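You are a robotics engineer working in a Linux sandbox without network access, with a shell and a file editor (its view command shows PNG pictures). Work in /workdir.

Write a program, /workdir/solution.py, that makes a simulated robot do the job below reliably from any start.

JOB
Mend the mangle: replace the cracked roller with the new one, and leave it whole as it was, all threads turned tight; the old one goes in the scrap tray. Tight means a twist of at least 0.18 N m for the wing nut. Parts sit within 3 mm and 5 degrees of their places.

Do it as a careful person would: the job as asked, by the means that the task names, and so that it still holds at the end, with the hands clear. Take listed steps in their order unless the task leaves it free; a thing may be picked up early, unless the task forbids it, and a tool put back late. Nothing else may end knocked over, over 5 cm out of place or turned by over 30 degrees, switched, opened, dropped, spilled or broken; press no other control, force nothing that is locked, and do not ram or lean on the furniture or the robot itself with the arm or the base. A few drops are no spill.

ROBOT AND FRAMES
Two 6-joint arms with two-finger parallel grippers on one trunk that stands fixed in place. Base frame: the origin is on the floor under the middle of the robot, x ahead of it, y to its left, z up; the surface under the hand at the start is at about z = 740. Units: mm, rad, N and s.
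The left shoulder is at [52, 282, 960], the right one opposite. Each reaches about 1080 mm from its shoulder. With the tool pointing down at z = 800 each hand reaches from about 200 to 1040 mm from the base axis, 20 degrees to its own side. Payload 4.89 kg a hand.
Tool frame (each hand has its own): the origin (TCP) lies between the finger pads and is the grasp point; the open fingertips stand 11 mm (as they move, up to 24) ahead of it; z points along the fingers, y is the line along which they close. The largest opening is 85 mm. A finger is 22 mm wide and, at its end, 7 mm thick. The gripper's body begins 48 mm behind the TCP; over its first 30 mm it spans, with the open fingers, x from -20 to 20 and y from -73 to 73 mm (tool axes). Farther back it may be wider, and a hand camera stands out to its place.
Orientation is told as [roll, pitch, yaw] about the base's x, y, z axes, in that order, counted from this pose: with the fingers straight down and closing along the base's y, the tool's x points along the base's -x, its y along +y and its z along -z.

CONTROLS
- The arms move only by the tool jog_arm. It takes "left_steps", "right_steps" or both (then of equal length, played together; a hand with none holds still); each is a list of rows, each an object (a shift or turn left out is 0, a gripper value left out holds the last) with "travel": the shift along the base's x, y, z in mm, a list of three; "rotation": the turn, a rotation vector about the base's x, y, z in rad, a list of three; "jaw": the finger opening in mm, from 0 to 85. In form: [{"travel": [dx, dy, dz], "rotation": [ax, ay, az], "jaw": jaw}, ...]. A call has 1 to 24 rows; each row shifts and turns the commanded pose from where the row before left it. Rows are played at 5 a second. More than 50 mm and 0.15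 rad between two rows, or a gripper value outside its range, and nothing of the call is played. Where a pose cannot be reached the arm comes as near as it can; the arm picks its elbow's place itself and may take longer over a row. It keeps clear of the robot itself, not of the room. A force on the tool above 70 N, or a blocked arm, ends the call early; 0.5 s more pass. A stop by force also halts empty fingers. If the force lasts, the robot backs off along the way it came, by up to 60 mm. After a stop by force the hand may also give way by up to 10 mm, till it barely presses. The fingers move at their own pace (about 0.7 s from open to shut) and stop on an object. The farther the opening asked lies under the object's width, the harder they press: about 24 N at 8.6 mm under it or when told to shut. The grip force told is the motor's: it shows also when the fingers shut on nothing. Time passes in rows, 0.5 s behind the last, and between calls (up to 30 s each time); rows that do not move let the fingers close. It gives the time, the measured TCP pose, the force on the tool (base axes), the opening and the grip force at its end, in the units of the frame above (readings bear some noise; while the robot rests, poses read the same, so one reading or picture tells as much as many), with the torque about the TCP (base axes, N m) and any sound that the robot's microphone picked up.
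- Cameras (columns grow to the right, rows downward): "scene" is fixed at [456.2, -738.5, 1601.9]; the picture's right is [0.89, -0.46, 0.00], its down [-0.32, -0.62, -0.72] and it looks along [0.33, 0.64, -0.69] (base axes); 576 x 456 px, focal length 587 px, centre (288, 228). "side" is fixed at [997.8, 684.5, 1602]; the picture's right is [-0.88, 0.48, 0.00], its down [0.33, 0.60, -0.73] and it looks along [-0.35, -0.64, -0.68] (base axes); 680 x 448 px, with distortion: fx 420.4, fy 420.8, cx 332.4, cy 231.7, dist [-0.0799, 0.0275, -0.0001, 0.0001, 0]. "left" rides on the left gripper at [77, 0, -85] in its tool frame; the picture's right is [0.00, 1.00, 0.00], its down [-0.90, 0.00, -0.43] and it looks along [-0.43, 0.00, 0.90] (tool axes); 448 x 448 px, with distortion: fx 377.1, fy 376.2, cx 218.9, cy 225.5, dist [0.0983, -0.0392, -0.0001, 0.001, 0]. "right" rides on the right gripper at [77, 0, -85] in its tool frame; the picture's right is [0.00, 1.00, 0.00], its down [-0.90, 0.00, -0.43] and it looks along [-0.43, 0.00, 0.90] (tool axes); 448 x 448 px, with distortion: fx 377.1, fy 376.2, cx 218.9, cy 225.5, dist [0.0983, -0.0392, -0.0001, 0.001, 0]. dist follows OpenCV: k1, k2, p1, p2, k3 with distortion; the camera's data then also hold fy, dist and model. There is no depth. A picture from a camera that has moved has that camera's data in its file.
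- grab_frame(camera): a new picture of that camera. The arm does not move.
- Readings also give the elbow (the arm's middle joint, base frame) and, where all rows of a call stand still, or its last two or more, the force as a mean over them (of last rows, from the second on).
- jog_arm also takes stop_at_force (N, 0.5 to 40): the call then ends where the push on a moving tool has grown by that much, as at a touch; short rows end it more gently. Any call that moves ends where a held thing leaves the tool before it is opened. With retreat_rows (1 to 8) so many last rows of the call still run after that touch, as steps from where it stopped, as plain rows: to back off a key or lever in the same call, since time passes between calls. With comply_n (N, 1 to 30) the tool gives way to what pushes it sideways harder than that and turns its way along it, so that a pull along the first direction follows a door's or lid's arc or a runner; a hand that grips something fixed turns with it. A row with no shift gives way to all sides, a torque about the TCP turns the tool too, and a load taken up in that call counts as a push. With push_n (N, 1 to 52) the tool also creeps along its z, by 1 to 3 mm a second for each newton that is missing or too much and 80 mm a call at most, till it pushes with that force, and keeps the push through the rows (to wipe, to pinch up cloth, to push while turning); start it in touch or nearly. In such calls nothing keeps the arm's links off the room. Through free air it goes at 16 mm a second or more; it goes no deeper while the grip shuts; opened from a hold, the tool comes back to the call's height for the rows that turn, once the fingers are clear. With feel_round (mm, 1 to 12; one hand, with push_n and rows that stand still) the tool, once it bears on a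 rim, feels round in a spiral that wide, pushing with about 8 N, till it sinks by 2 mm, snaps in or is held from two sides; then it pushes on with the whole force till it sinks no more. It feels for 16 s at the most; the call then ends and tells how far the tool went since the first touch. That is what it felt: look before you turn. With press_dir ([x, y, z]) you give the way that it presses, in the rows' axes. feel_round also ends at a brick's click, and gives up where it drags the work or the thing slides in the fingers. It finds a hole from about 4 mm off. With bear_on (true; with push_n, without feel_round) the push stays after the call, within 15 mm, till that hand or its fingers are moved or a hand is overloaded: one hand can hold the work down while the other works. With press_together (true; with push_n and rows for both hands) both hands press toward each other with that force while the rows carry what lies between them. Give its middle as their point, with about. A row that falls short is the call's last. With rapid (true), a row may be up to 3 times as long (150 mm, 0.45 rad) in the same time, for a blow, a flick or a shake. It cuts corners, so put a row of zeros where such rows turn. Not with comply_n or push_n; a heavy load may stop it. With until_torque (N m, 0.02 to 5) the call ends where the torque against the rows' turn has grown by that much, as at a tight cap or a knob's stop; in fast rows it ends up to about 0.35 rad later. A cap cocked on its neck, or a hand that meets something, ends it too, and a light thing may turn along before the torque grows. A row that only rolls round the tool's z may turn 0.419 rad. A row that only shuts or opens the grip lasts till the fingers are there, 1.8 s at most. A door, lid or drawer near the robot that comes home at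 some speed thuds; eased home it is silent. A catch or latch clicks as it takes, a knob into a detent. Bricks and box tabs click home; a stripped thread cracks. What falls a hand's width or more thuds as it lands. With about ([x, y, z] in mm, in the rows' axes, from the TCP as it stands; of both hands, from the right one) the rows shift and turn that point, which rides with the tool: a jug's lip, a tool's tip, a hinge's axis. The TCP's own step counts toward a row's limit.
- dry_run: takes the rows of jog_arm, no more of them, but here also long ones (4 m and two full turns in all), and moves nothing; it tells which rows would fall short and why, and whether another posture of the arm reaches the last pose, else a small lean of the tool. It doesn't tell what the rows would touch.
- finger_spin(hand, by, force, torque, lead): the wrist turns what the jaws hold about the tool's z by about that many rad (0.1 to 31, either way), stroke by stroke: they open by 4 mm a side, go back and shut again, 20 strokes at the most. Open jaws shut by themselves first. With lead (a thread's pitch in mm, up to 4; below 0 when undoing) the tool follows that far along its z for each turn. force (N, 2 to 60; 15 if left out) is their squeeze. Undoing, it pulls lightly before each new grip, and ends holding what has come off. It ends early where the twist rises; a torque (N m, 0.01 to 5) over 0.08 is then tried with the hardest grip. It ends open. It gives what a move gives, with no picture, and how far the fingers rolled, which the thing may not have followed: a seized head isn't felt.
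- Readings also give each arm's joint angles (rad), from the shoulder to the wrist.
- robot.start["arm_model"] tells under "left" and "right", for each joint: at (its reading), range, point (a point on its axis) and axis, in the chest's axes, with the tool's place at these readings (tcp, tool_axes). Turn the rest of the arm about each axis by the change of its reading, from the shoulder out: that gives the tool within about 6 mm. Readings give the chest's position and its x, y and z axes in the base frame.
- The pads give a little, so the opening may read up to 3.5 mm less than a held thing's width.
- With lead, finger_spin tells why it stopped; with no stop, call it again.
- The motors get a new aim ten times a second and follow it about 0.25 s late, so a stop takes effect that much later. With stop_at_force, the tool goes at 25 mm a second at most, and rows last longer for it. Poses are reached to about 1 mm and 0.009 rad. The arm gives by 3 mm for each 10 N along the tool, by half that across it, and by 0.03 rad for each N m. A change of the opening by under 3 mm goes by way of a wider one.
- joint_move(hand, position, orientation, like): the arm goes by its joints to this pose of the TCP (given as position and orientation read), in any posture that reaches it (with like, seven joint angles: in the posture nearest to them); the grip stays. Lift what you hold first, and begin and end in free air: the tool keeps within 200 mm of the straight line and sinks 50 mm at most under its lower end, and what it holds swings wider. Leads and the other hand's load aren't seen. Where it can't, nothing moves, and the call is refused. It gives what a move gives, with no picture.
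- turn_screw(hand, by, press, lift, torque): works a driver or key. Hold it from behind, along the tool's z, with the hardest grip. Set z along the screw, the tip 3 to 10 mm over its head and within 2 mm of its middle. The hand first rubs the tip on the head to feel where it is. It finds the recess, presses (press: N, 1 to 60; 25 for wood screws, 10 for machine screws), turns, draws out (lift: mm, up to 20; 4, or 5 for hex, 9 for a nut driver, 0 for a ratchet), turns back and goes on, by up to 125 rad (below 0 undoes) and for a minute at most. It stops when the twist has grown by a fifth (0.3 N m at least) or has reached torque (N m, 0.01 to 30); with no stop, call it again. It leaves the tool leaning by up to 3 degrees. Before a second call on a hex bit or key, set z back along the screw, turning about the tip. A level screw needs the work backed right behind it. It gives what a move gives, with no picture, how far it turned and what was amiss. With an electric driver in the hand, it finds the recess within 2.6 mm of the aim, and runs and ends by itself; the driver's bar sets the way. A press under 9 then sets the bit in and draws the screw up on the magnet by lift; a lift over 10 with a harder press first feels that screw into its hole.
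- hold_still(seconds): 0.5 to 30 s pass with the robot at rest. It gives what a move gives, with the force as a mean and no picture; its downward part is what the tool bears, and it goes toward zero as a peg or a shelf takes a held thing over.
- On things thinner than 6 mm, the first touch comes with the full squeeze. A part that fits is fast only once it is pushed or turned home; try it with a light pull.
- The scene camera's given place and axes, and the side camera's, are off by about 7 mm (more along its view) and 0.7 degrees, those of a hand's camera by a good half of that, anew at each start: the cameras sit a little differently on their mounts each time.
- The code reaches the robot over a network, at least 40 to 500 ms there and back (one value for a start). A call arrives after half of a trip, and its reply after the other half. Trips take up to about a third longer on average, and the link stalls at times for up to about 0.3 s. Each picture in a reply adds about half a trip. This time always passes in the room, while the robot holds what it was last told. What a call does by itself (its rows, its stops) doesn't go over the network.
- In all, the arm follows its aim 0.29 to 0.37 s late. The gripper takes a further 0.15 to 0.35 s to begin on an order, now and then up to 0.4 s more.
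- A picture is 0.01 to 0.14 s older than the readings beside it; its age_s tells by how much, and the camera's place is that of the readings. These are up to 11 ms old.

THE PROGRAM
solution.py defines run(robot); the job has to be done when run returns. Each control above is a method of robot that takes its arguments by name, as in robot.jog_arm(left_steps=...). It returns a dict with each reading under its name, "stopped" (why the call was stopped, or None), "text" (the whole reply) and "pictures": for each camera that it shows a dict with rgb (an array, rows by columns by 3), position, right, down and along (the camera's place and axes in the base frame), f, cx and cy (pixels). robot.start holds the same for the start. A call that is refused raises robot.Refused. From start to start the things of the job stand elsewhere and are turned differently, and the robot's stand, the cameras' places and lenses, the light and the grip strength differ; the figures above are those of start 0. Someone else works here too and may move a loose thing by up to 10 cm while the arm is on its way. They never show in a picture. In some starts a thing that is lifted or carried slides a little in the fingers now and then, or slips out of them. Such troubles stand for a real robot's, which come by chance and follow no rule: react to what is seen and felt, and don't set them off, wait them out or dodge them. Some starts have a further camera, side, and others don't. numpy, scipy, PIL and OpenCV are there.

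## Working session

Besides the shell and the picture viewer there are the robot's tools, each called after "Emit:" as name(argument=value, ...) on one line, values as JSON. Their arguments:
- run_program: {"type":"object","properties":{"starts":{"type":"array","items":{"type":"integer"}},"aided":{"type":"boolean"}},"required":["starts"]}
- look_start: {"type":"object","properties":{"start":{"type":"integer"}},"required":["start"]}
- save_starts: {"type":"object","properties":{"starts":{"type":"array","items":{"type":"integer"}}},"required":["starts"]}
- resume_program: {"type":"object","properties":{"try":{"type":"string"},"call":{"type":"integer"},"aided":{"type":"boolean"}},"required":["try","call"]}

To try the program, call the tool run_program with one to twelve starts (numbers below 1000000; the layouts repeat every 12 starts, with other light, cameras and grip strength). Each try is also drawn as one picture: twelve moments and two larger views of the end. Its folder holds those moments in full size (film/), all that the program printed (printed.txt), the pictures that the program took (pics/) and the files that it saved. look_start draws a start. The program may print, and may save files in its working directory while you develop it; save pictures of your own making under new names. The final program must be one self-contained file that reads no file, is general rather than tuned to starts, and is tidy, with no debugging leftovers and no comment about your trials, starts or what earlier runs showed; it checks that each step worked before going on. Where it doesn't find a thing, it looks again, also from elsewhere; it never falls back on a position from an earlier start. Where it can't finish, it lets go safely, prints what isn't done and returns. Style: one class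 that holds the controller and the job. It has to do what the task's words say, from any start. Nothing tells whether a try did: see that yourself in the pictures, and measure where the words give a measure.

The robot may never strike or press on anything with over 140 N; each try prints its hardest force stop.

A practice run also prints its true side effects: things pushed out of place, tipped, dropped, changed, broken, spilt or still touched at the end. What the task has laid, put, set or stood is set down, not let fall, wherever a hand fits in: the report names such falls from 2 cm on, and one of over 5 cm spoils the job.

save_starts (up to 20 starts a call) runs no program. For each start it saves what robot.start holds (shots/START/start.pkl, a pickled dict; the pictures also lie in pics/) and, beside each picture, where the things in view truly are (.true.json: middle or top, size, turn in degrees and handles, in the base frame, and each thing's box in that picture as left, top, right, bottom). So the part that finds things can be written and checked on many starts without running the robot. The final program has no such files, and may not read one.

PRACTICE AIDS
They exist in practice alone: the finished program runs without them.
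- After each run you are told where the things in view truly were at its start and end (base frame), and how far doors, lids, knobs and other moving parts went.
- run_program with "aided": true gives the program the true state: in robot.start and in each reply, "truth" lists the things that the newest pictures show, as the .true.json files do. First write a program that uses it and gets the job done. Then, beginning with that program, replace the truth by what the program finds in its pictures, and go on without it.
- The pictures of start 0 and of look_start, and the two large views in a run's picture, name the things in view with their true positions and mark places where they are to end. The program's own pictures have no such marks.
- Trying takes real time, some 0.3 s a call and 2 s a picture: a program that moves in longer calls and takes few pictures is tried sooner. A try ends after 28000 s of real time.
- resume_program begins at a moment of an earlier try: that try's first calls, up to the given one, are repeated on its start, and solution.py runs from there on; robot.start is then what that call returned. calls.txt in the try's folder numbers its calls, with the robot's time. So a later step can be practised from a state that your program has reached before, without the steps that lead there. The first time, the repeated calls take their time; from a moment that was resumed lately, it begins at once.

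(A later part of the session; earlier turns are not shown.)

Emit:
run_program(starts=[120,121,122,123,124,125,126,127,128,129,130,131], aided=true)

```text
start 120: the program ran to its end; ended at 1751 s after 847 calls; force stops 0; side effects: none; picture: runs/030_start120/film.png
truly, at the start (base frame, mm): new roller middle [727.0, 363.0, 765.0], turned 6.0 degrees; bearing block middle [744.0, 112.0, 870.0], turned -90.0 degrees; bearing block middle [744.0, -112.0, 870.0], turned -90.0 degrees; leaf spring middle [744.0, 0.0, 902.0], turned -90.0 degrees; top bar middle [744.0, 0.0, 923.0], turned -90.0 degrees; wing nut middle [726.0, 112.0, 942.0], turned -90.0 degrees; wing nut middle [762.0, -112.0, 942.0], turned -90.0 degrees; cracked roller middle [744.0, 0.0, 843.0], turned -90.0 degrees; scrap top [874.0, -310.0, 744.0], turned -90.0 degrees; mangle crank middle [744.0, -9.0, 798.0], turned to 0.0 degrees (shut 0.0, open 360.0)
truly, at the end (base frame, mm): new roller middle [744.0, 0.0, 842.0], turned -90.0 degrees; bearing block middle [744.0, 113.0, 869.0], turned -90.0 degrees; bearing block middle [744.0, -112.0, 869.0], turned -90.0 degrees; leaf spring middle [745.0, -1.0, 901.0], turned -90.0 degrees; top bar middle [744.0, 0.0, 923.0], turned -90.0 degrees; wing nut middle [726.0, 112.0, 942.0], turned 40.0 degrees; wing nut middle [762.0, -112.0, 942.0], turned -111.0 degrees; cracked roller middle [873.0, -309.0, 765.0], turned -90.0 degrees; scrap top [874.0, -310.0, 744.0], turned -90.0 degrees
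truly, parts that move: mangle crank turns from 0 (shut) to 360 (open) degrees: 0 at the start, 0 to 0 on the way, 0 at the end
The mangle is mended.

start 121: the program ran to its end; ended at 2296 s after 1032 calls; force stops 0; side effects: mg block0 was dropped, not set down; mg block1 was dropped, not set down; mg spring was dropped, not set down; picture: runs/030_start121/film.png
truly, at the start (base frame, mm): new roller middle [749.0, 163.0, 761.0], turned -20.0 degrees; bearing block middle [794.0, 62.0, 870.0], turned -90.0 degrees; bearing block middle [794.0, -162.0, 870.0], turned -90.0 degrees; leaf spring middle [794.0, -50.0, 902.0], turned -90.0 degrees; top bar middle [794.0, -50.0, 923.0], turned -90.0 degrees; wing nut middle [776.0, 62.0, 942.0], turned -90.0 degrees; wing nut middle [812.0, -162.0, 942.0], turned -90.0 degrees; cracked roller middle [794.0, -50.0, 843.0], turned -90.0 degrees; scrap top [924.0, -360.0, 744.0], turned -90.0 degrees
truly, at the end (base frame, mm): new roller middle [794.0, -51.0, 842.0], turned -90.0 degrees; bearing block middle [794.0, 62.0, 869.0], turned -90.0 degrees; bearing block middle [794.0, -163.0, 869.0], turned -90.0 degrees; leaf spring middle [794.0, -51.0, 901.0], turned -90.0 degrees; top bar middle [793.0, -50.0, 923.0], turned -90.0 degrees; wing nut middle [776.0, 62.0, 942.0], turned 36.0 degrees; wing nut middle [812.0, -162.0, 942.0], turned -114.0 degrees; cracked roller middle [925.0, -360.0, 765.0], turned -91.0 degrees; scrap top [927.0, -361.0, 744.0], turned -91.0 degrees
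truly, parts that move: mangle crank turns from 0 (shut) to 360 (open) degrees: 0 at the start, 0 to 0 on the way, 0 at the end
The mangle is mended.

start 122: the program ran to its end; ended at 1559 s after 844 calls; force stops 0; side effects: none; picture: runs/030_start122/film.png
truly, at the start (base frame, mm): new roller middle [718.0, 373.0, 761.0], turned 105.0 degrees; bearing block middle [794.0, 162.0, 870.0], turned -90.0 degrees; bearing block middle [794.0, -62.0, 870.0], turned -90.0 degrees; leaf spring middle [794.0, 50.0, 902.0], turned -90.0 degrees; top bar middle [794.0, 50.0, 923.0], turned -90.0 degrees; wing nut middle [776.0, 162.0, 942.0], turned -90.0 degrees; wing nut middle [812.0, -62.0, 942.0], turned -90.0 degrees; cracked roller middle [794.0, 50.0, 843.0], turned -90.0 degrees; scrap top [924.0, -260.0, 744.0], turned -90.0 degrees
truly, at the end (base frame, mm): new roller middle [794.0, 51.0, 842.0], turned 90.0 degrees; bearing block middle [794.0, 162.0, 869.0], turned -90.0 degrees; bearing block middle [795.0, -62.0, 869.0], turned -90.0 degrees; leaf spring middle [795.0, 51.0, 901.0], turned -90.0 degrees; top bar middle [793.0, 51.0, 923.0], turned -90.0 degrees; wing nut middle [776.0, 162.0, 942.0], turned 44.0 degrees; wing nut middle [812.0, -62.0, 942.0], turned -109.0 degrees; cracked roller middle [924.0, -262.0, 764.0], turned -90.0 degrees; scrap top [923.0, -261.0, 744.0], turned -90.0 degrees
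truly, parts that move: mangle crank turns from 0 (shut) to 360 (open) degrees: 0 at the start, 0 to 0 on the way, 0 at the end
The mangle is mended.

start 123: the program ran to its end; ended at 1794 s after 992 calls; force stops 0; side effects: none; picture: runs/030_start123/film.png
truly, at the start (base frame, mm): new roller middle [1000.0, 303.0, 765.0], turned -24.0 degrees; bearing block middle [794.0, 62.0, 870.0], turned -90.0 degrees; bearing block middle [794.0, -162.0, 870.0], turned -90.0 degrees; leaf spring middle [794.0, -50.0, 902.0], turned -90.0 degrees; top bar middle [794.0, -50.0, 923.0], turned -90.0 degrees; wing nut middle [776.0, 62.0, 942.0], turned -90.0 degrees; wing nut middle [812.0, -162.0, 942.0], turned -90.0 degrees; cracked roller middle [794.0, -50.0, 843.0], turned -90.0 degrees; scrap top [924.0, -360.0, 744.0], turned -90.0 degrees
truly, at the end (base frame, mm): new roller middle [795.0, -51.0, 842.0], turned -90.0 degrees; bearing block middle [794.0, 62.0, 869.0], turned -90.0 degrees; bearing block middle [794.0, -162.0, 869.0], turned -90.0 degrees; leaf spring middle [794.0, -50.0, 901.0], turned -90.0 degrees; top bar middle [794.0, -50.0, 923.0], turned -90.0 degrees; wing nut middle [776.0, 62.0, 942.0], turned -143.0 degrees; wing nut middle [812.0, -162.0, 942.0], turned 64.0 degrees; cracked roller middle [929.0, -373.0, 764.0], turned -90.0 degrees; scrap top [930.0, -374.0, 744.0], turned -90.0 degrees
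truly, parts that move: mangle crank turns from 0 (shut) to 360 (open) degrees: 0 at the start, -8.3 to 0 on the way, -8.3 at the end
The mangle is mended.

start 124: the program ran to its end; ended at 1959 s after 979 calls; force stops 0; side effects: none; picture: runs/030_start124/film.png
truly, at the start (base frame, mm): new roller middle [941.0, 333.0, 761.0], turned -80.0 degrees; bearing block middle [744.0, 62.0, 870.0], turned -90.0 degrees; bearing block middle [744.0, -162.0, 870.0], turned -90.0 degrees; leaf spring middle [744.0, -50.0, 902.0], turned -90.0 degrees; top bar middle [744.0, -50.0, 923.0], turned -90.0 degrees; wing nut middle [726.0, 62.0, 942.0], turned -90.0 degrees; wing nut middle [762.0, -162.0, 942.0], turned -90.0 degrees; cracked roller middle [744.0, -50.0, 843.0], turned -90.0 degrees; scrap top [874.0, -360.0, 744.0], turned -90.0 degrees
truly, at the end (base frame, mm): new roller middle [744.0, -50.0, 843.0], turned -90.0 degrees; bearing block middle [744.0, -161.0, 869.0], turned -90.0 degrees; leaf spring middle [743.0, -51.0, 902.0], turned -90.0 degrees; top bar middle [744.0, -50.0, 923.0], turned -90.0 degrees; wing nut middle [726.0, 62.0, 942.0], turned 34.0 degrees; wing nut middle [762.0, -162.0, 942.0], turned -114.0 degrees; cracked roller middle [873.0, -357.0, 764.0], turned -90.0 degrees; scrap top [874.0, -360.0, 744.0], turned -90.0 degrees
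truly, parts that move: mangle crank turns from 0 (shut) to 360 (open) degrees: 0 at the start, 0 to 0 on the way, -0 at the end
The mangle is mended.

start 125: the program ran to its end; ended at 2063 s after 1096 calls; force stops 0; side effects: none; picture: runs/030_start125/film.png
truly, at the start (base frame, mm): new roller middle [850.0, 205.0, 761.0], turned -111.0 degrees; bearing block middle [694.0, 262.0, 870.0], turned -90.0 degrees; bearing block middle [694.0, 38.0, 870.0], turned -90.0 degrees; leaf spring middle [694.0, 150.0, 902.0], turned -90.0 degrees; top bar middle [694.0, 150.0, 923.0], turned -90.0 degrees; wing nut middle [676.0, 262.0, 942.0], turned -90.0 degrees; wing nut middle [712.0, 38.0, 942.0], turned -90.0 degrees; cracked roller middle [694.0, 150.0, 843.0], turned -90.0 degrees; scrap top [824.0, -160.0, 744.0], turned -90.0 degrees; mangle crank middle [694.0, 141.0, 798.0], turned to 0.0 degrees (shut 0.0, open 360.0)
truly, at the end (base frame, mm): new roller middle [694.0, 150.0, 842.0], turned -90.0 degrees; bearing block middle [695.0, 263.0, 869.0], turned -90.0 degrees; bearing block middle [694.0, 37.0, 869.0], turned 90.0 degrees; leaf spring middle [695.0, 150.0, 901.0], turned -90.0 degrees; top bar middle [694.0, 150.0, 923.0], turned -90.0 degrees; wing nut middle [676.0, 262.0, 942.0], turned 54.0 degrees; wing nut middle [712.0, 38.0, 942.0], turned 82.0 degrees; cracked roller middle [823.0, -159.0, 764.0], turned -90.0 degrees; scrap top [828.0, -162.0, 744.0], turned -91.0 degrees
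truly, parts that move: mangle crank turns from 0 (shut) to 360 (open) degrees: 0 at the start, 0 to 4.3 on the way, 4.3 at the end
The mangle is mended.

start 126: the program ran to its end; ended at 2529 s after 1223 calls; force stops 0; side effects: mg block0 was dropped, not set down; mg spring was dropped, not set down; mg block1 was dropped, not set down; picture: runs/030_start126/film.png
truly, at the start (base frame, mm): new roller middle [724.0, 155.0, 761.0], turned 35.0 degrees; bearing block middle [794.0, 62.0, 870.0], turned -90.0 degrees; bearing block middle [794.0, -162.0, 870.0], turned -90.0 degrees; leaf spring middle [794.0, -50.0, 902.0], turned -90.0 degrees; top bar middle [794.0, -50.0, 923.0], turned -90.0 degrees; wing nut middle [776.0, 62.0, 942.0], turned -90.0 degrees; wing nut middle [812.0, -162.0, 942.0], turned -90.0 degrees; cracked roller middle [794.0, -50.0, 843.0], turned -90.0 degrees; scrap top [924.0, -360.0, 744.0], turned -90.0 degrees; mangle crank middle [794.0, -59.0, 798.0], turned to 0.0 degrees (shut 0.0, open 360.0)
truly, at the end (base frame, mm): new roller middle [794.0, -49.0, 842.0], turned 90.0 degrees; bearing block middle [794.0, 62.0, 869.0], turned -90.0 degrees; bearing block middle [794.0, -162.0, 869.0], turned 90.0 degrees; leaf spring middle [794.0, -50.0, 901.0], turned -90.0 degrees; top bar middle [794.0, -50.0, 923.0], turned -90.0 degrees; wing nut middle [776.0, 62.0, 942.0], turned 34.0 degrees; wing nut middle [812.0, -162.0, 942.0], turned 63.0 degrees; cracked roller middle [923.0, -361.0, 764.0], turned -90.0 degrees; scrap top [924.0, -360.0, 744.0], turned -90.0 degrees
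truly, parts that move: mangle crank turns from 0 (shut) to 360 (open) degrees: 0 at the start, 0 to 0 on the way, 0 at the end
The mangle is mended.

start 127: the program ran to its end; ended at 2033 s after 961 calls; force stops 0; side effects: none; picture: runs/030_start127/film.png
truly, at the start (base frame, mm): new roller middle [754.0, 267.0, 761.0], turned 60.0 degrees; bearing block middle [594.0, 262.0, 870.0], turned -90.0 degrees; bearing block middle [594.0, 38.0, 870.0], turned -90.0 degrees; leaf spring middle [594.0, 150.0, 902.0], turned -90.0 degrees; top bar middle [594.0, 150.0, 923.0], turned -90.0 degrees; wing nut middle [576.0, 262.0, 942.0], turned -90.0 degrees; wing nut middle [612.0, 38.0, 942.0], turned -90.0 degrees; cracked roller middle [594.0, 150.0, 843.0], turned -90.0 degrees; scrap top [724.0, -160.0, 744.0], turned -90.0 degrees; mangle crank middle [594.0, 141.0, 798.0], turned to 0.0 degrees (shut 0.0, open 360.0)
truly, at the end (base frame, mm): new roller middle [594.0, 149.0, 842.0], turned 90.0 degrees; bearing block middle [595.0, 263.0, 869.0], turned -90.0 degrees; bearing block middle [595.0, 38.0, 869.0], turned 90.0 degrees; leaf spring middle [593.0, 151.0, 901.0], turned -90.0 degrees; top bar middle [595.0, 150.0, 923.0], turned 90.0 degrees; wing nut middle [576.0, 262.0, 942.0], turned 46.0 degrees; wing nut middle [612.0, 38.0, 942.0], turned -95.0 degrees; cracked roller middle [723.0, -161.0, 765.0], turned -90.0 degrees; scrap top [724.0, -160.0, 744.0], turned -90.0 degrees
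truly, parts that move: mangle crank turns from 0 (shut) to 360 (open) degrees: 0 at the start, 0 to 4.7 on the way, 4.7 at the end
The mangle is mended.

start 128: the program ran to its end; ended at 1941 s after 999 calls; force stops 0; side effects: none; picture: runs/030_start128/film.png
truly, at the start (base frame, mm): new roller middle [692.0, 486.0, 761.0], turned -32.0 degrees; bearing block middle [694.0, 262.0, 870.0], turned -90.0 degrees; bearing block middle [694.0, 38.0, 870.0], turned -90.0 degrees; leaf spring middle [694.0, 150.0, 902.0], turned -90.0 degrees; top bar middle [694.0, 150.0, 923.0], turned -90.0 degrees; wing nut middle [676.0, 262.0, 942.0], turned -90.0 degrees; wing nut middle [712.0, 38.0, 942.0], turned -90.0 degrees; cracked roller middle [694.0, 150.0, 843.0], turned -90.0 degrees; scrap top [824.0, -160.0, 744.0], turned -90.0 degrees
truly, at the end (base frame, mm): new roller middle [693.0, 150.0, 843.0], turned -90.0 degrees; bearing block middle [694.0, 263.0, 869.0], turned 90.0 degrees; bearing block middle [694.0, 38.0, 869.0], turned -90.0 degrees; leaf spring middle [694.0, 151.0, 902.0], turned -90.0 degrees; top bar middle [694.0, 151.0, 923.0], turned -90.0 degrees; wing nut middle [676.0, 262.0, 942.0], turned 55.0 degrees; wing nut middle [712.0, 38.0, 942.0], turned 84.0 degrees; cracked roller middle [823.0, -161.0, 764.0], turned -90.0 degrees; scrap top [824.0, -160.0, 744.0], turned -90.0 degrees
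truly, parts that move: mangle crank turns from 0 (shut) to 360 (open) degrees: 0 at the start, 0 to 0 on the way, 0 at the end
The mangle is mended.

start 129: the program ran to its end; ended at 3647 s after 1748 calls; force stops 0; side effects: mg bridge was dropped, not set down; mg block0 was dropped, not set down; mg spring was dropped, not set down; mg block1 was dropped, not set down; picture: runs/030_start129/film.png
truly, at the start (base frame, mm): new roller middle [776.0, 452.0, 764.0], turned -166.0 degrees; bearing block middle [744.0, 262.0, 870.0], turned -90.0 degrees; bearing block middle [744.0, 38.0, 870.0], turned -90.0 degrees; leaf spring middle [744.0, 150.0, 902.0], turned -90.0 degrees; top bar middle [744.0, 150.0, 923.0], turned -90.0 degrees; wing nut middle [726.0, 262.0, 942.0], turned -90.0 degrees; wing nut middle [762.0, 38.0, 942.0], turned -90.0 degrees; cracked roller middle [744.0, 150.0, 843.0], turned -90.0 degrees; scrap top [874.0, -160.0, 744.0], turned -90.0 degrees
truly, at the end (base frame, mm): new roller middle [744.0, 151.0, 843.0], turned -90.0 degrees; bearing block middle [745.0, 261.0, 870.0], turned -90.0 degrees; bearing block middle [745.0, 38.0, 870.0], turned -90.0 degrees; leaf spring middle [744.0, 151.0, 902.0], turned -90.0 degrees; top bar middle [639.0, 149.0, 748.0], turned -88.0 degrees; wing nut middle [628.0, 628.0, 751.0], turned 100.0 degrees; wing nut middle [857.0, -279.0, 751.0], turned 85.0 degrees; cracked roller middle [869.0, -160.0, 765.0], turned -90.0 degrees; scrap top [874.0, -160.0, 744.0], turned -90.0 degrees
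truly, parts that move: mangle crank turns from 0 (shut) to 360 (open) degrees: 0 at the start, 0 to 12.9 on the way, 12.9 at the end
Stopped: the top bar would not go where it should. Not done: fit the top bar; screw on the

start 130: the program ran to its end; ended at 1942 s after 951 calls; force stops 0; side effects: mg spring was dropped, not set down; mg bridge was dropped, not set down; mg block1 was dropped, not set down; mg block0 was dropped, not set down; picture: runs/030_start130/film.png
truly, at the start (base frame, mm): new roller middle [880.0, 469.0, 764.0], turned 0.0 degrees; bearing block middle [794.0, 262.0, 870.0], turned -90.0 degrees; bearing block middle [794.0, 38.0, 870.0], turned -90.0 degrees; leaf spring middle [794.0, 150.0, 902.0], turned -90.0 degrees; top bar middle [794.0, 150.0, 923.0], turned -90.0 degrees; wing nut middle [776.0, 262.0, 942.0], turned -90.0 degrees; wing nut middle [812.0, 38.0, 942.0], turned -90.0 degrees; cracked roller middle [794.0, 150.0, 843.0], turned -90.0 degrees; scrap top [924.0, -160.0, 744.0], turned -90.0 degrees
truly, at the end (base frame, mm): new roller middle [793.0, 150.0, 842.0], turned -90.0 degrees; bearing block middle [795.0, 263.0, 869.0], turned -90.0 degrees; bearing block middle [795.0, 37.0, 869.0], turned -90.0 degrees; top bar middle [795.0, 149.0, 923.0], turned -90.0 degrees; wing nut middle [776.0, 262.0, 942.0], turned 56.0 degrees; wing nut middle [812.0, 38.0, 942.0], turned 39.0 degrees; cracked roller middle [922.0, -160.0, 765.0], turned -90.0 degrees; scrap top [924.0, -160.0, 744.0], turned -90.0 degrees
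truly, parts that move: mangle crank turns from 0 (shut) to 360 (open) degrees: 0 at the start, 0 to 0 on the way, 0 at the end
The mangle is mended.

start 131: the program ran to its end; ended at 1711 s after 902 calls; force stops 0; side effects: none; picture: runs/030_start131/film.png
truly, at the start (base frame, mm): new roller middle [817.0, 290.0, 760.0], turned 93.0 degrees; bearing block middle [744.0, 162.0, 870.0], turned -90.0 degrees; bearing block middle [744.0, -62.0, 870.0], turned -90.0 degrees; leaf spring middle [744.0, 50.0, 902.0], turned -90.0 degrees; top bar middle [744.0, 50.0, 923.0], turned -90.0 degrees; wing nut middle [726.0, 162.0, 942.0], turned -90.0 degrees; wing nut middle [762.0, -62.0, 942.0], turned -90.0 degrees; cracked roller middle [744.0, 50.0, 843.0], turned -90.0 degrees; scrap top [874.0, -260.0, 744.0], turned -90.0 degrees
truly, at the end (base frame, mm): new roller middle [745.0, 51.0, 842.0], turned 90.0 degrees; bearing block middle [744.0, 161.0, 869.0], turned -90.0 degrees; bearing block middle [745.0, -62.0, 869.0], turned -90.0 degrees; leaf spring middle [744.0, 50.0, 901.0], turned -90.0 degrees; top bar middle [743.0, 50.0, 923.0], turned -90.0 degrees; wing nut middle [726.0, 162.0, 942.0], turned -134.0 degrees; wing nut middle [762.0, -62.0, 942.0], turned 71.0 degrees; cracked roller middle [871.0, -260.0, 764.0], turned -90.0 degrees; scrap top [874.0, -260.0, 744.0], turned -90.0 degrees
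truly, parts that move: mangle crank turns from 0 (shut) to 360 (open) degrees: 0 at the start, 0 to 0.1 on the way, 0.1 at the end
The mangle is mended.
```

```bash
cd /workdir; for s in $(seq 120 131); do echo -n "$s: "; grep -h "DROP" runs/030_start$s/log.txt | sed 's/.*DROP [a-z]* //; s/ [0-9]* \[[^,]*,[^,]*, /@/; s/\..*//' | tr '\n' ' '; echo " | slips $(grep -c 'SETBACK.*slipped' runs/030_start$s/log.txt) handover $(grep -c ' hand_over ' runs/030_start$s/log.txt)"; done; dev/lg 030_start129 "see_to top bar put_in" 0 75 1 | grep -v -E "rank|confirm" | cut -c1-160
```

```text
120: spring@773 block@968 roller@1014 block@998  | slips 5 handover 0
121: nut@961 bar@783 spring@796 block@1039 roller@1010 roller@991 block@979 spring@988 bar@927 nut@1038  | slips 13 handover 1
122: nut@1041 bar@839 block@807 block@807 roller@1037 block@848  | slips 6 handover 0
123: bar@785 roller@1031 block@1004 spring@962 bar@953 nut@991 nut@914  | slips 9 handover 0
124: nut@992 bar@978 spring@877 block@805 block@1005 roller@940 roller@1080 bar@888 nut@991  | slips 9 handover 3
125: nut@909 roller@1040 roller@1040 block@1004 block@1000 bar@927 nut@966  | slips 7 handover 0
126: nut@792 block@1003 roller@967 roller@994 block@1039 block@999 spring@992 bar@901 nut@992  | slips 9 handover 0
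127: nut@990 bar@979 block@863 roller@1038 roller@912 block@998 block@987 bar@979 nut@889  | slips 10 handover 0
128: nut@992 bar@814 spring@782 block@809 block@894 nut@1016 nut@992  | slips 6 handover 0
129: bar@760 spring@796 block@808 block@1005 roller@1039 block@850 block@848 spring@988 bar@979  | slips 10 handover 1
130: bar@924 block@1003 block@979 spring@992 bar@1040  | slips 5 handover 2
131: nut@909 nut@964 bar@923 roller@959 block@894 block@979 spring@989 nut@991  | slips 7 handover 0
== 1570s c865 p158 see_to top bar put_in
1573s c868 p159 locate top bar [479.3, 149.3, 748.1] yaw89.9 tilt0.0 err [0.3, 0.3, 0.1] true yaw-90.0 tilt0 sup 0.92
1573s c870 p159 plan top bar ('left', 54, '[479.3, 149.3, 763.1] yaw-0.1 tilt180.0', '->', '[744.0, 149.9, 938.2] yaw0.0 tilt180.0')
1588s c879 p161 close_in top bar [479.2, 149.1, 748.1] yaw90.0 tilt0.0 
1589s c880 p161 lift top bar [478.5, 149.5, 755.0] yaw90.0 tilt0.5 
stop 881 left  ['heard: thud'] [717.0, 149.0, 979.4] op 74.1 F [0.9, -0.5, 0.3]
DROP top bar 882 [717.1, 149.2, 979.4] 0.0
SETBACK 1598s c883 p161 lower_into_seat top bar the top bar slipped
1615s c892 p163 locate top bar [638.8, 148.8, 748.1] yaw91.8 tilt0.0 err [-0.2, -0.2, 0.1] true yaw-88.0 tilt0 sup 0.22
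1615s c892 p163 plan top bar None
1615s c892 p163 plan top bar None
SETBACK 1615s c892 p163 make_room top bar there is no way to take hold of the top bar
1626s c896 p164 locate top bar [638.7, 149.0, 748.1] yaw91.8 tilt0.0 err [-0.3, -0.0, 0.1] true yaw-88.0 tilt0 sup 0.91
1626s c896 p164 plan top bar None
1626s c896 p164 plan top bar None
SETBACK 1626s c896 p164 make_room top bar there is no way to take hold of the top bar
```

```bash
cd /workdir && for s in 121 126 129 130 131 123; do echo "== $s"; dev/lg 030_start$s "see_to bearing block put_in" 0 400 1 | grep -E "DROP|locate (bear|leaf|top)|heard|hand_over" | sed 's/ err .*//; s/^[0-9]*s c[0-9]* //; s/locate [a-z]* //; s/op .*//' | cut -c1-90 | grep -A2 -B1 -E "DROP (leaf|top)"; done
```

```text
== 121
p103 spring [640.3, -51.1, 752.0] yaw89.9 tilt0.0
DROP leaf spring 642 [793.7, -49.4, 988.2] 0.0
p107 spring [684.2, -68.0, 751.8] yaw94.0 tilt180.0
p113 hand_over leaf spring [630.7, -50.5, 753.9] yaw89.9 tilt0.4 
== 126
st
DROP leaf spring 879 [629.6, -119.0, 992.2] 0.2
p161 spring [628.5, -120.0, 753.2] yaw94.7 tilt0.0
p166 spring [793.3, -50.6, 902.2] yaw90.3 tilt0.9
== 129
p142 spring [584.9, 148.7, 753.1] yaw87.3 tilt0.0
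DROP leaf spring 785 [743.4, 150.4, 988.6] 0.0
p146 spring [616.1, 156.4, 752.9] yaw106.7 tilt180.0
p152 hand_over leaf spring [589.2, 150.3, 752.3] yaw-89.9 tilt0.5 
== 130
st
DROP leaf spring 624 [638.0, 149.0, 992.1] 0.2
p105 spring [620.9, 150.7, 752.8] yaw93.6 tilt0.0
p110 spring [792.9, 150.8, 901.6] yaw90.0 tilt1.2
== 131
st
DROP leaf spring 569 [624.5, 16.7, 989.7] 0.2
p93 spring [599.2, 12.5, 753.0] yaw88.2 tilt0.0
p98 spring [743.6, 50.0, 901.9] yaw89.7 tilt1.5
== 123
p88 spring [640.3, -50.1, 752.9] yaw90.1 tilt0.0
DROP leaf spring 565 [793.7, -50.3, 962.2] 0.0
p94 spring [794.2, -50.4, 900.9] yaw90.3 tilt1.6
p95 bar [526.8, -49.0, 747.9] yaw88.7 tilt0.0
```

```bash
cd /workdir && ls && ls src dev && wc -l src/*.py && cat dev/mk.sh
```

```text
dev
pics
runs
shots
solution.py
src
start0
tmp
dev:
base.py
cal.pkl
crop.py
dims.py
e1.py
e10.py
e2.py
e3.py
e4.py
e5.py
e6.py
e7.py
e8.py
e9.py
ed.py
ends.py
hook.py
lg
lib.py
marks.py
mk.sh
off.py
res.py
sheet.py
t1.py
t2.py
t3.py
t4.py
t5.py
t6.py
t_bare.py
t_chain.py
t_col.py
t_fall.py
t_far.py
t_find.py
t_last.py
t_leads.py
t_load.py
t_load2.py
t_load3.py
t_park.py
t_plan.py
t_s76.py
t_snap.py
t_survey.py
why.py
x_drop.py
x_feel.py
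x_flip.py
x_layout.py
x_torque.py

src:
a_geom.py
b_parts.py
c_vis.py
d_job.py
  158 src/a_geom.py
  144 src/b_parts.py
  258 src/c_vis.py
 1080 src/d_job.py
 1640 total
#!/bin/bash
cd /workdir; cat src/a_geom.py src/b_parts.py src/c_vis.py src/d_job.py "$@" > solution.py; python -c "
import time;t=time.time();exec(open('solution.py').read());print('ok',round(time.time()-t,1))"
```

```bash
cd /workdir && cat src/a_geom.py src/b_parts.py
```

```text
"""Mend the mangle: swap the cracked roller for the new one and put all back together.

Every thing is a union of convex pieces of known size. Things are found by matching their
outlines in the hand cameras' pictures, and the same shapes keep the hands from hitting them.
Poses are 4x4 matrices in the base frame; units are mm, rad, N and N m.
"""
from contextlib import suppress
from functools import lru_cache
from itertools import islice, product
from types import SimpleNamespace

import cv2
import numpy as np
from scipy.spatial import ConvexHull
from scipy.spatial.transform import Rotation

PI = np.pi
X, Y, Z = np.eye(3)
BOTH = (1, -1)


def changed(record, **changes):
    return SimpleNamespace(**{**vars(record), **changes})


# ---------------------------------------------------------------- poses

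def shift(vector):
    pose = np.eye(4)
    pose[:3, 3] = vector
    return pose


def turn(rotation_vector):
    pose = np.eye(4)
    pose[:3, :3] = cv2.Rodrigues(np.asarray(rotation_vector, float))[0]
    return pose


def inverse(pose):
    return np.linalg.inv(pose)


def place_of(pose):
    return pose[:3, 3].copy()


def transform(pose, points):
    return np.asarray(points) @ pose[:3, :3].T + pose[:3, 3]


def length(vector):
    return np.linalg.norm(vector, axis=-1)


def unit(vector):
    return vector / (np.linalg.norm(vector, axis=-1, keepdims=True) + 1e-9)


def rotation_between(start, end):
    return Rotation.from_matrix(end[:3, :3] @ start[:3, :3].T).as_rotvec()


def angle_between(a, b):
    return np.arccos(np.clip(unit(a) @ unit(b), -1, 1))


def swing(a, b):
    """The rotation vector that takes direction a to direction b the shortest way."""
    return unit(np.cross(a, b)) * angle_between(a, b)


# ---------------------------------------------------------------- shapes

def box(xs, ys, zs):
    return np.array(list(product(xs, ys, zs)), float)


def rod(axis, centre, *rings, sides=20):
    """A round piece along a main axis; each ring is (place along the axis, radius)."""
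    angles = np.arange(sides) * 2 * PI / sides
    circle = np.outer(np.cos(angles), np.roll(axis, 1)) + np.outer(np.sin(angles), np.roll(axis, 2))
    return np.vstack([centre + along * axis + radius * circle for along, radius in rings])


def hull(*pieces):
    return np.vstack(pieces)


def pair(*pieces):
    """The pieces, and their copies half a turn round the z axis."""
    return [piece * (side, side, 1) for piece in pieces for side in BOTH]


def depths(shape, points):
    """How far each point lies outside the shape; below zero inside it."""
    heights = points @ shape.planes[:, :3].T + shape.planes[:, 3]
    return np.maximum.reduceat(heights, shape.firsts, axis=1).min(axis=1)


def solid(pieces, spacing):
    """Convex pieces as planes, points along their edges and spots on their faces."""
    planes, edges, spots = [], [], []
    for corners in pieces:
        body = ConvexHull(corners)
        normals = body.equations[:, :3]
        planes.append(np.unique(body.equations.round(5), axis=0))
        for face, triangle in enumerate(corners[body.simplices]):
            area = length(np.cross(*(triangle[1:] - triangle[0]))) / 2
            for k in range(int(area / (2 * spacing) ** 2 + face * 0.618 % 1)):
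                u, v = np.sqrt((k * 0.755 + 0.45) % 1), (k * 0.570 + 0.5) % 1
                spots.append(((1 - u, u * v, u - u * v) @ triangle, normals[face]))
            for corner, other in enumerate(body.neighbors[face]):
                if other > face and normals[face] @ normals[other] < 0.9999:
                    a, b = np.delete(triangle, corner, axis=0)
                    count = max(1, round(length(b - a) / spacing))
                    edges += [(a + (b - a) * (k + 0.5) / count, unit(b - a), normals[face], normals[other])
                              for k in range(count)]
    shape = SimpleNamespace(pieces=pieces, planes=np.vstack(planes), corners=np.vstack(pieces),
                            firsts=np.cumsum([0] + [len(p) for p in planes[:-1]]))
    edges, spots = np.array(edges), np.array(spots)
    for a, b in ((2, 3), (3, 2)):
        edges = edges[depths(shape, edges[:, 0] + 0.3 * edges[:, a] - 0.1 * edges[:, b]) > 0]
    shape.spots = spots[depths(shape, spots[:, 0] + 0.3 * spots[:, 1]) > 0]
    shape.points, shape.tangents, shape.normals = edges[:, 0], edges[:, 1], edges[:, 2:]
    shape.sharp = (edges[:, 2] * edges[:, 3]).sum(axis=1) < 0.75
    shape.radius = length(shape.corners).max()
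    return shape


def hidden(shape, points, eye):
    """Which of the points the shape hides from the eye, all in the shape's frame."""
    result = np.zeros(len(points), bool)
    near = length(np.cross(eye, unit(points - eye))) < shape.radius
    if near.any():
        at_point = (points[near] @ shape.planes[:, :3].T + shape.planes[:, 3] + 0.1).astype(np.float32)
        slope = (shape.planes[:, :3] @ eye + shape.planes[:, 3]).astype(np.float32) - at_point
        crossing = -at_point / np.where(slope == 0, 1e-6, slope)
        enter = np.maximum.reduceat(np.where(slope < 0, crossing, 0), shape.firsts, axis=1)
        leave = np.minimum.reduceat(np.where(slope < 0, 1, crossing), shape.firsts, axis=1)
        result[near] = (np.maximum(enter, 0) < np.minimum(leave, 1)).any(axis=1)
    return result


def gap(shape, pose, other, other_pose):
    """About how far two shapes are apart; below zero where they overlap."""
    nearest = 60.0
    for a, b, relative in ((shape, other, inverse(other_pose) @ pose), (other, shape, inverse(pose) @ other_pose)):
        points = transform(relative, a.points)
        close = ((points > b.corners.min(axis=0) - 30) & (points < b.corners.max(axis=0) + 30)).all(axis=1)
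        if close.any():
            nearest = min(nearest, depths(b, points[close]).min())
    return nearest


def lowest(shape, pose):
    return transform(pose, shape.corners)[:, 2].min()


# ---------------------------------------------------------------- the mangle and its parts
# The mangle's frame stands on the table under its middle, with y along the rollers and z up.
# Each part has its own frame in its middle, turned as it sits in the mangle.

STUD = np.array([-18.0, 112.0, 0.0])
FRAME_TOP = 175.3
STUD_TOP = 200.6
PITCH = 1.0
THREAD = 6.0
HALF_TURN = turn(PI * Z)

UPRIGHT = (102.5, 121.6)
FRAME = [box((-70, 70), (-134, 134), (0, 14.4)), rod(Y, 60.4 * Z, (-98.7, 21), (98.7, 21), sides=28)] + pair(
    hull(box((-49.8, 49.8), UPRIGHT, (14.4, 23.6)), box((-26.8, 26.8), UPRIGHT, (59.4,))),
    box((-26.8, 26.8), UPRIGHT, (59.4, 94.5)),
    *[hull(box((8.5 * side, 26.8 * side), UPRIGHT, (94.5, 168.2)),
           box((11.4 * side, 26.8 * side), (103.5, 120.6), (FRAME_TOP,))) for side in BOTH])
STUDS = pair(rod(Z, STUD, (FRAME_TOP, 3), (STUD_TOP, 3), sides=10))
CRANK = [rod(Y, 60 * Z, (-141, 8), (-122, 8), sides=12), box((-9, 9), (-149, -141), (17, 70)),
         rod(Y, 24 * Z, (-190, 7), (-149, 7), sides=12)]
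ROLLER = [rod(Y, 0, (-99.6, 19), (-97.8, 21), (97.8, 21), (99.6, 19), sides=24),
          rod(Y, 0, (-125.6, 8), (125.6, 8), sides=12)]
BLOCK = [box((-7.9, 7.9), (-10.9, 10.9), (-2.2, 18.7)),
         hull(box((-8, 8), (-9, 9), (-16, -2.2)), box((-6, 6), (-7.5, 7.5), (-19,)))
         ] + pair(box((-14, 14), (10.9, 14.6), (-2.2, 18.7)))
LEAF = [box((-7.2, 7.2), (y,), (z - 4.2, z)) for y, z in ((13.7, 4.9), (40, 2.3), (65, -2.5), (90, -9), (120, -9))]
SPRING = [box((-10.6, 10.6), (-13.7, 13.7), (-2.8, 13))] + pair(
    box((-13.3, 13.3), (92.9, 99.1), (-13.2, -9)), *[hull(a, b) for a, b in zip(LEAF, LEAF[1:])])
BAR_HOLES = pair(rod(Z, STUD, (-8.2, 4.1), (8.2, 4.1), sides=12))
BAR = [box((-27, 27), (-135, 135), (-8, 8))] + BAR_HOLES
WING = ((6, -9.4), (9.3, -9.4), (18.8, 3.1), (17.9, 11), (11.9, 11), (6, 0.7))
NUT = [rod(Z, 0, (-11, 8.5), (1.2, 6.8), sides=24), rod(Z, 0, (-11.2, 3.4), (1.4, 3.4), sides=12)] + pair(
    hull(*[box((-1.9, 1.9), (y,), (z,)) for y, z in WING]))
TRAY = [box((-46, 46), (-141, 141), (0, 4))] + pair(
    hull(box((43, 46), (-141, 141), (0,)), box((45, 49.5), (-144.5, 144.5), (25,))),
    hull(box((-46, 46), (138, 141), (0,)), box((-49.5, 49.5), (140, 144.5), (25,))))

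# Colours are ranges of log brightness, redness and yellowness, counted from the table's.
STEEL = ((-2.2, -0.07, -0.22), (-0.2, 0.10, 0.16))
WOOD = ((-1.6, 0.07, 0.11), (0.5, 0.20, 0.36))
BLACK = ((-4.0, -0.15, -0.38), (-0.8, 0.05, 0.06))
YELLOW = ((-2.2, 0.14, 0.40), (0.6, 0.42, 0.95))
WHITE = ((-0.9, -0.06, -0.22), (0.8, 0.03, -0.02))
RED = ((-2.5, 0.80, 0.20), (0.2, 2.20, 1.20))
TABLE = ((-0.9, -0.03, -0.05), (0.6, 0.04, 0.08))


def grips(point, closing, width, opening, depth, cost=0.0, leans=None, corners=(0,)):
    """Ways to take hold at a point of a part: tool poses in the part's frame.

    The point lies depth ahead of the TCP, and by one of corners to the side on the pads."""
    start = -Z if abs(closing @ Z) < 0.95 else X
    approach = unit(start - (start @ closing) * closing)
    straight = shift(point)
    straight[:3, :3] = np.column_stack([np.cross(closing, approach), closing, approach])
    leans = np.arange(0, 360, 7.5) if leans is None else leans
    return [SimpleNamespace(pose=straight @ turn(np.radians(lean) * Y) @ side @ shift((corner, 0, -depth)),
                            point=np.array(point), width=width, least=width - 4.5, opening=opening,
                            cost=cost + abs(corner) / 50)
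            for lean in leans for side in (np.eye(4), HALF_TURN) for corner in corners]


def pinches(thing):
    """Rough grips on a small thing from all round: it turns in the fingers, but can be moved."""
    found = []
    for yaw in np.arange(0, PI, PI / 12):
        closing = turn(yaw * Z)[:3, 0] @ thing.pose[:3, :3]
        low, high = np.sort(thing.shape.corners @ closing)[[0, -1]]
        found += grips(closing * (low + high) / 2, closing, round(high - low), round(high - low) + 8, 20, 2,
                       corners=(0, -7, 7))
    return [changed(grip, least=0) for grip in found]


def kind(pieces, spacing, colour, rests=(), fitting=(), spare=()):
    """A kind of thing: its shape, the other ways it may lie, and its grips for fitting and for rescue."""
    shape = solid(pieces, spacing)
    is_long = bool(shape.radius > 50)
    step = 4 if is_long else 15
    lies = []
    for rest in [np.eye(4)] + [turn(np.radians(rest)) for rest in rests]:
        rest = shift(-lowest(shape, rest) * Z) @ rest
        lies += [turn(np.radians(yaw) * Z) @ rest for yaw in range(0, 180 if abs(rest[2, 2]) > 0.99 else 360, step)]
    ups = np.unique(np.round([lie[2, :3] * (side, side, 1) for lie in lies for side in BOTH], 6), axis=0)
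    return dict(pieces=pieces, shape=shape, colour=colour, lies=lies, ups=ups, cell=spacing * 0.7, is_long=is_long,
                fitting_grips=list(fitting), all_grips=list(fitting) + list(spare))


def leaning_lies(thing, pitch):
    """Ways for a long thing to lean on something at this pitch, with one end on the table."""
    rolls = (0,) if thing.pieces is ROLLER else range(0, 180, 45) if thing.pieces is BAR else range(0, 360, 90)
    rests = [turn(np.radians(pitch) * X) @ turn(np.radians(roll) * Y) for roll in rolls]
    return [shift(-lowest(thing.shape, rest) * Z) @ turn(np.radians(yaw) * Z) @ rest
            for rest in rests for yaw in range(0, 360, 6)]


LEANS = (0, -15, 15, -30, 30)
ROLLS = [turn(np.radians(angle) * Y) for angle in LEANS + (-45, 45)]
ROLLER_WAYS = dict(
    fitting=[grip for roll in ROLLS for y in (0, -14, 14)
             for grip in grips(y * Y, roll[:3, 0], 42, 58, 10, abs(y) / 20, LEANS + (-45, 45))],
    spare=[grip for roll in ROLLS for y in (0, -45, 45)
           for grip in grips(y * Y, roll[:3, 0], 42, 50, 19, 1 + abs(y) / 40, LEANS + (-45, 45))])
KINDS = {
    "new roller": kind(ROLLER, 4, WHITE, **ROLLER_WAYS),
    "cracked roller": kind(ROLLER, 4, YELLOW, **ROLLER_WAYS),
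    "bearing block": kind(
        BLOCK, 2, YELLOW, (180 * X, 90 * X, 90 * Y, 69 * Y), grips(8 * Z, Y, 29, 44, 19, leans=LEANS[:3]),
        grips(7 * Z, Y, 29, 44, 14, 0.3) + grips(4 * Z, Y, 29, 40, 19, 0.5)
        + grips((0, 12, 8), X, 28, 42, 14, 0.6) + grips((0, -12, 8), X, 28, 42, 14, 0.6)),
    "leaf spring": kind(
        SPRING, 4, BLACK, (180 * Y, 98 * Y), grips(5 * Z, X, 22, 44, 16, leans=LEANS),
        grips(5 * Z, X, 22, 34, 21, 0.5) + grips(5 * Z, Z, 16, 36, 18, 0.5)
        + [grip for side in BOTH for grip in grips((0, 45 * side, -1), X, 14, 32, 19, 0.7)
           + grips((0, 78 * side, -8), X, 14, 28, 21, 1.2)
           + grips((0, 52 * side, -2), unit(Z + 0.19 * side * Y), 4, 24, 19, 0.9)]),
    "top bar": kind(
        BAR, 4, WOOD, (180 * Y, 90 * Y), grips(0 * Y, X, 54, 74, 15, leans=LEANS),
        [grip for y in (0, -35, 35, -70, 70) for grip in grips(y * Y, X, 54, 72, 21, 0.3 + abs(y) / 70)]
        + [grip for x in (-15, 15) for y in (0, -35, 35) for grip in grips((x, y, 0), Z, 16, 36, 12, abs(y) / 70)]),
    "wing nut": kind(
        NUT, 1.5, STEEL, (97 * Y, 180 * Y), grips(6 * Z, X, 4, 26, 21.3, leans=(0,)),
        grips(5 * Z, Y, 37, 52, 18.4, 0.3, corners=(0, -7, 7)) + grips(5 * Z, Y, 37, 52, 20, 0.9, corners=(0, -7, 7))
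        + grips(-6 * Z, X, 16, 30, 19, 0.7)),
    "scrap tray": kind(TRAY, 5, RED),
}


@lru_cache(maxsize=None)
def hand_shape(opening, with_wrist=False):
    """The gripper in its tool frame, and if asked the room that camera and wrist may take."""
    half = opening / 2
    tip = np.interp(opening, (16, 28, 42, 54, 70, 85), (24.1, 23.6, 22.1, 20.3, 16.5, 11))
    pieces = pair(box((-11, 11), (half, half + 7.5), (tip, tip - 39)),
                  hull(box((-8, 8), (half + 7, half + 12), (tip - 6,)),
                       box((-8, 8), (half + 7, half + 16), (tip - 39,))),
                  hull(box((-15, 15), (half + 4, half + 18), (tip - 39,)),
                       box((-15, 15), (half + 4, half + 36), (tip - 50, tip - 60)), box((-20, 20), (5, 68), (-80,))))
    pieces += [box((-20, 20), (-40, 40), (-48, -80)), rod(Z, 0, (-70, 39), (-290, 46), sides=12),
               box((-60, -30), (-25, 25), (-62, -112))]
    if with_wrist:
        pieces += [box((35, 97), (-24, 24), (-74, -125)), rod(Z, 0, (-205, 135), (-290, 135), sides=12)]
    return solid(pieces, 6)
```

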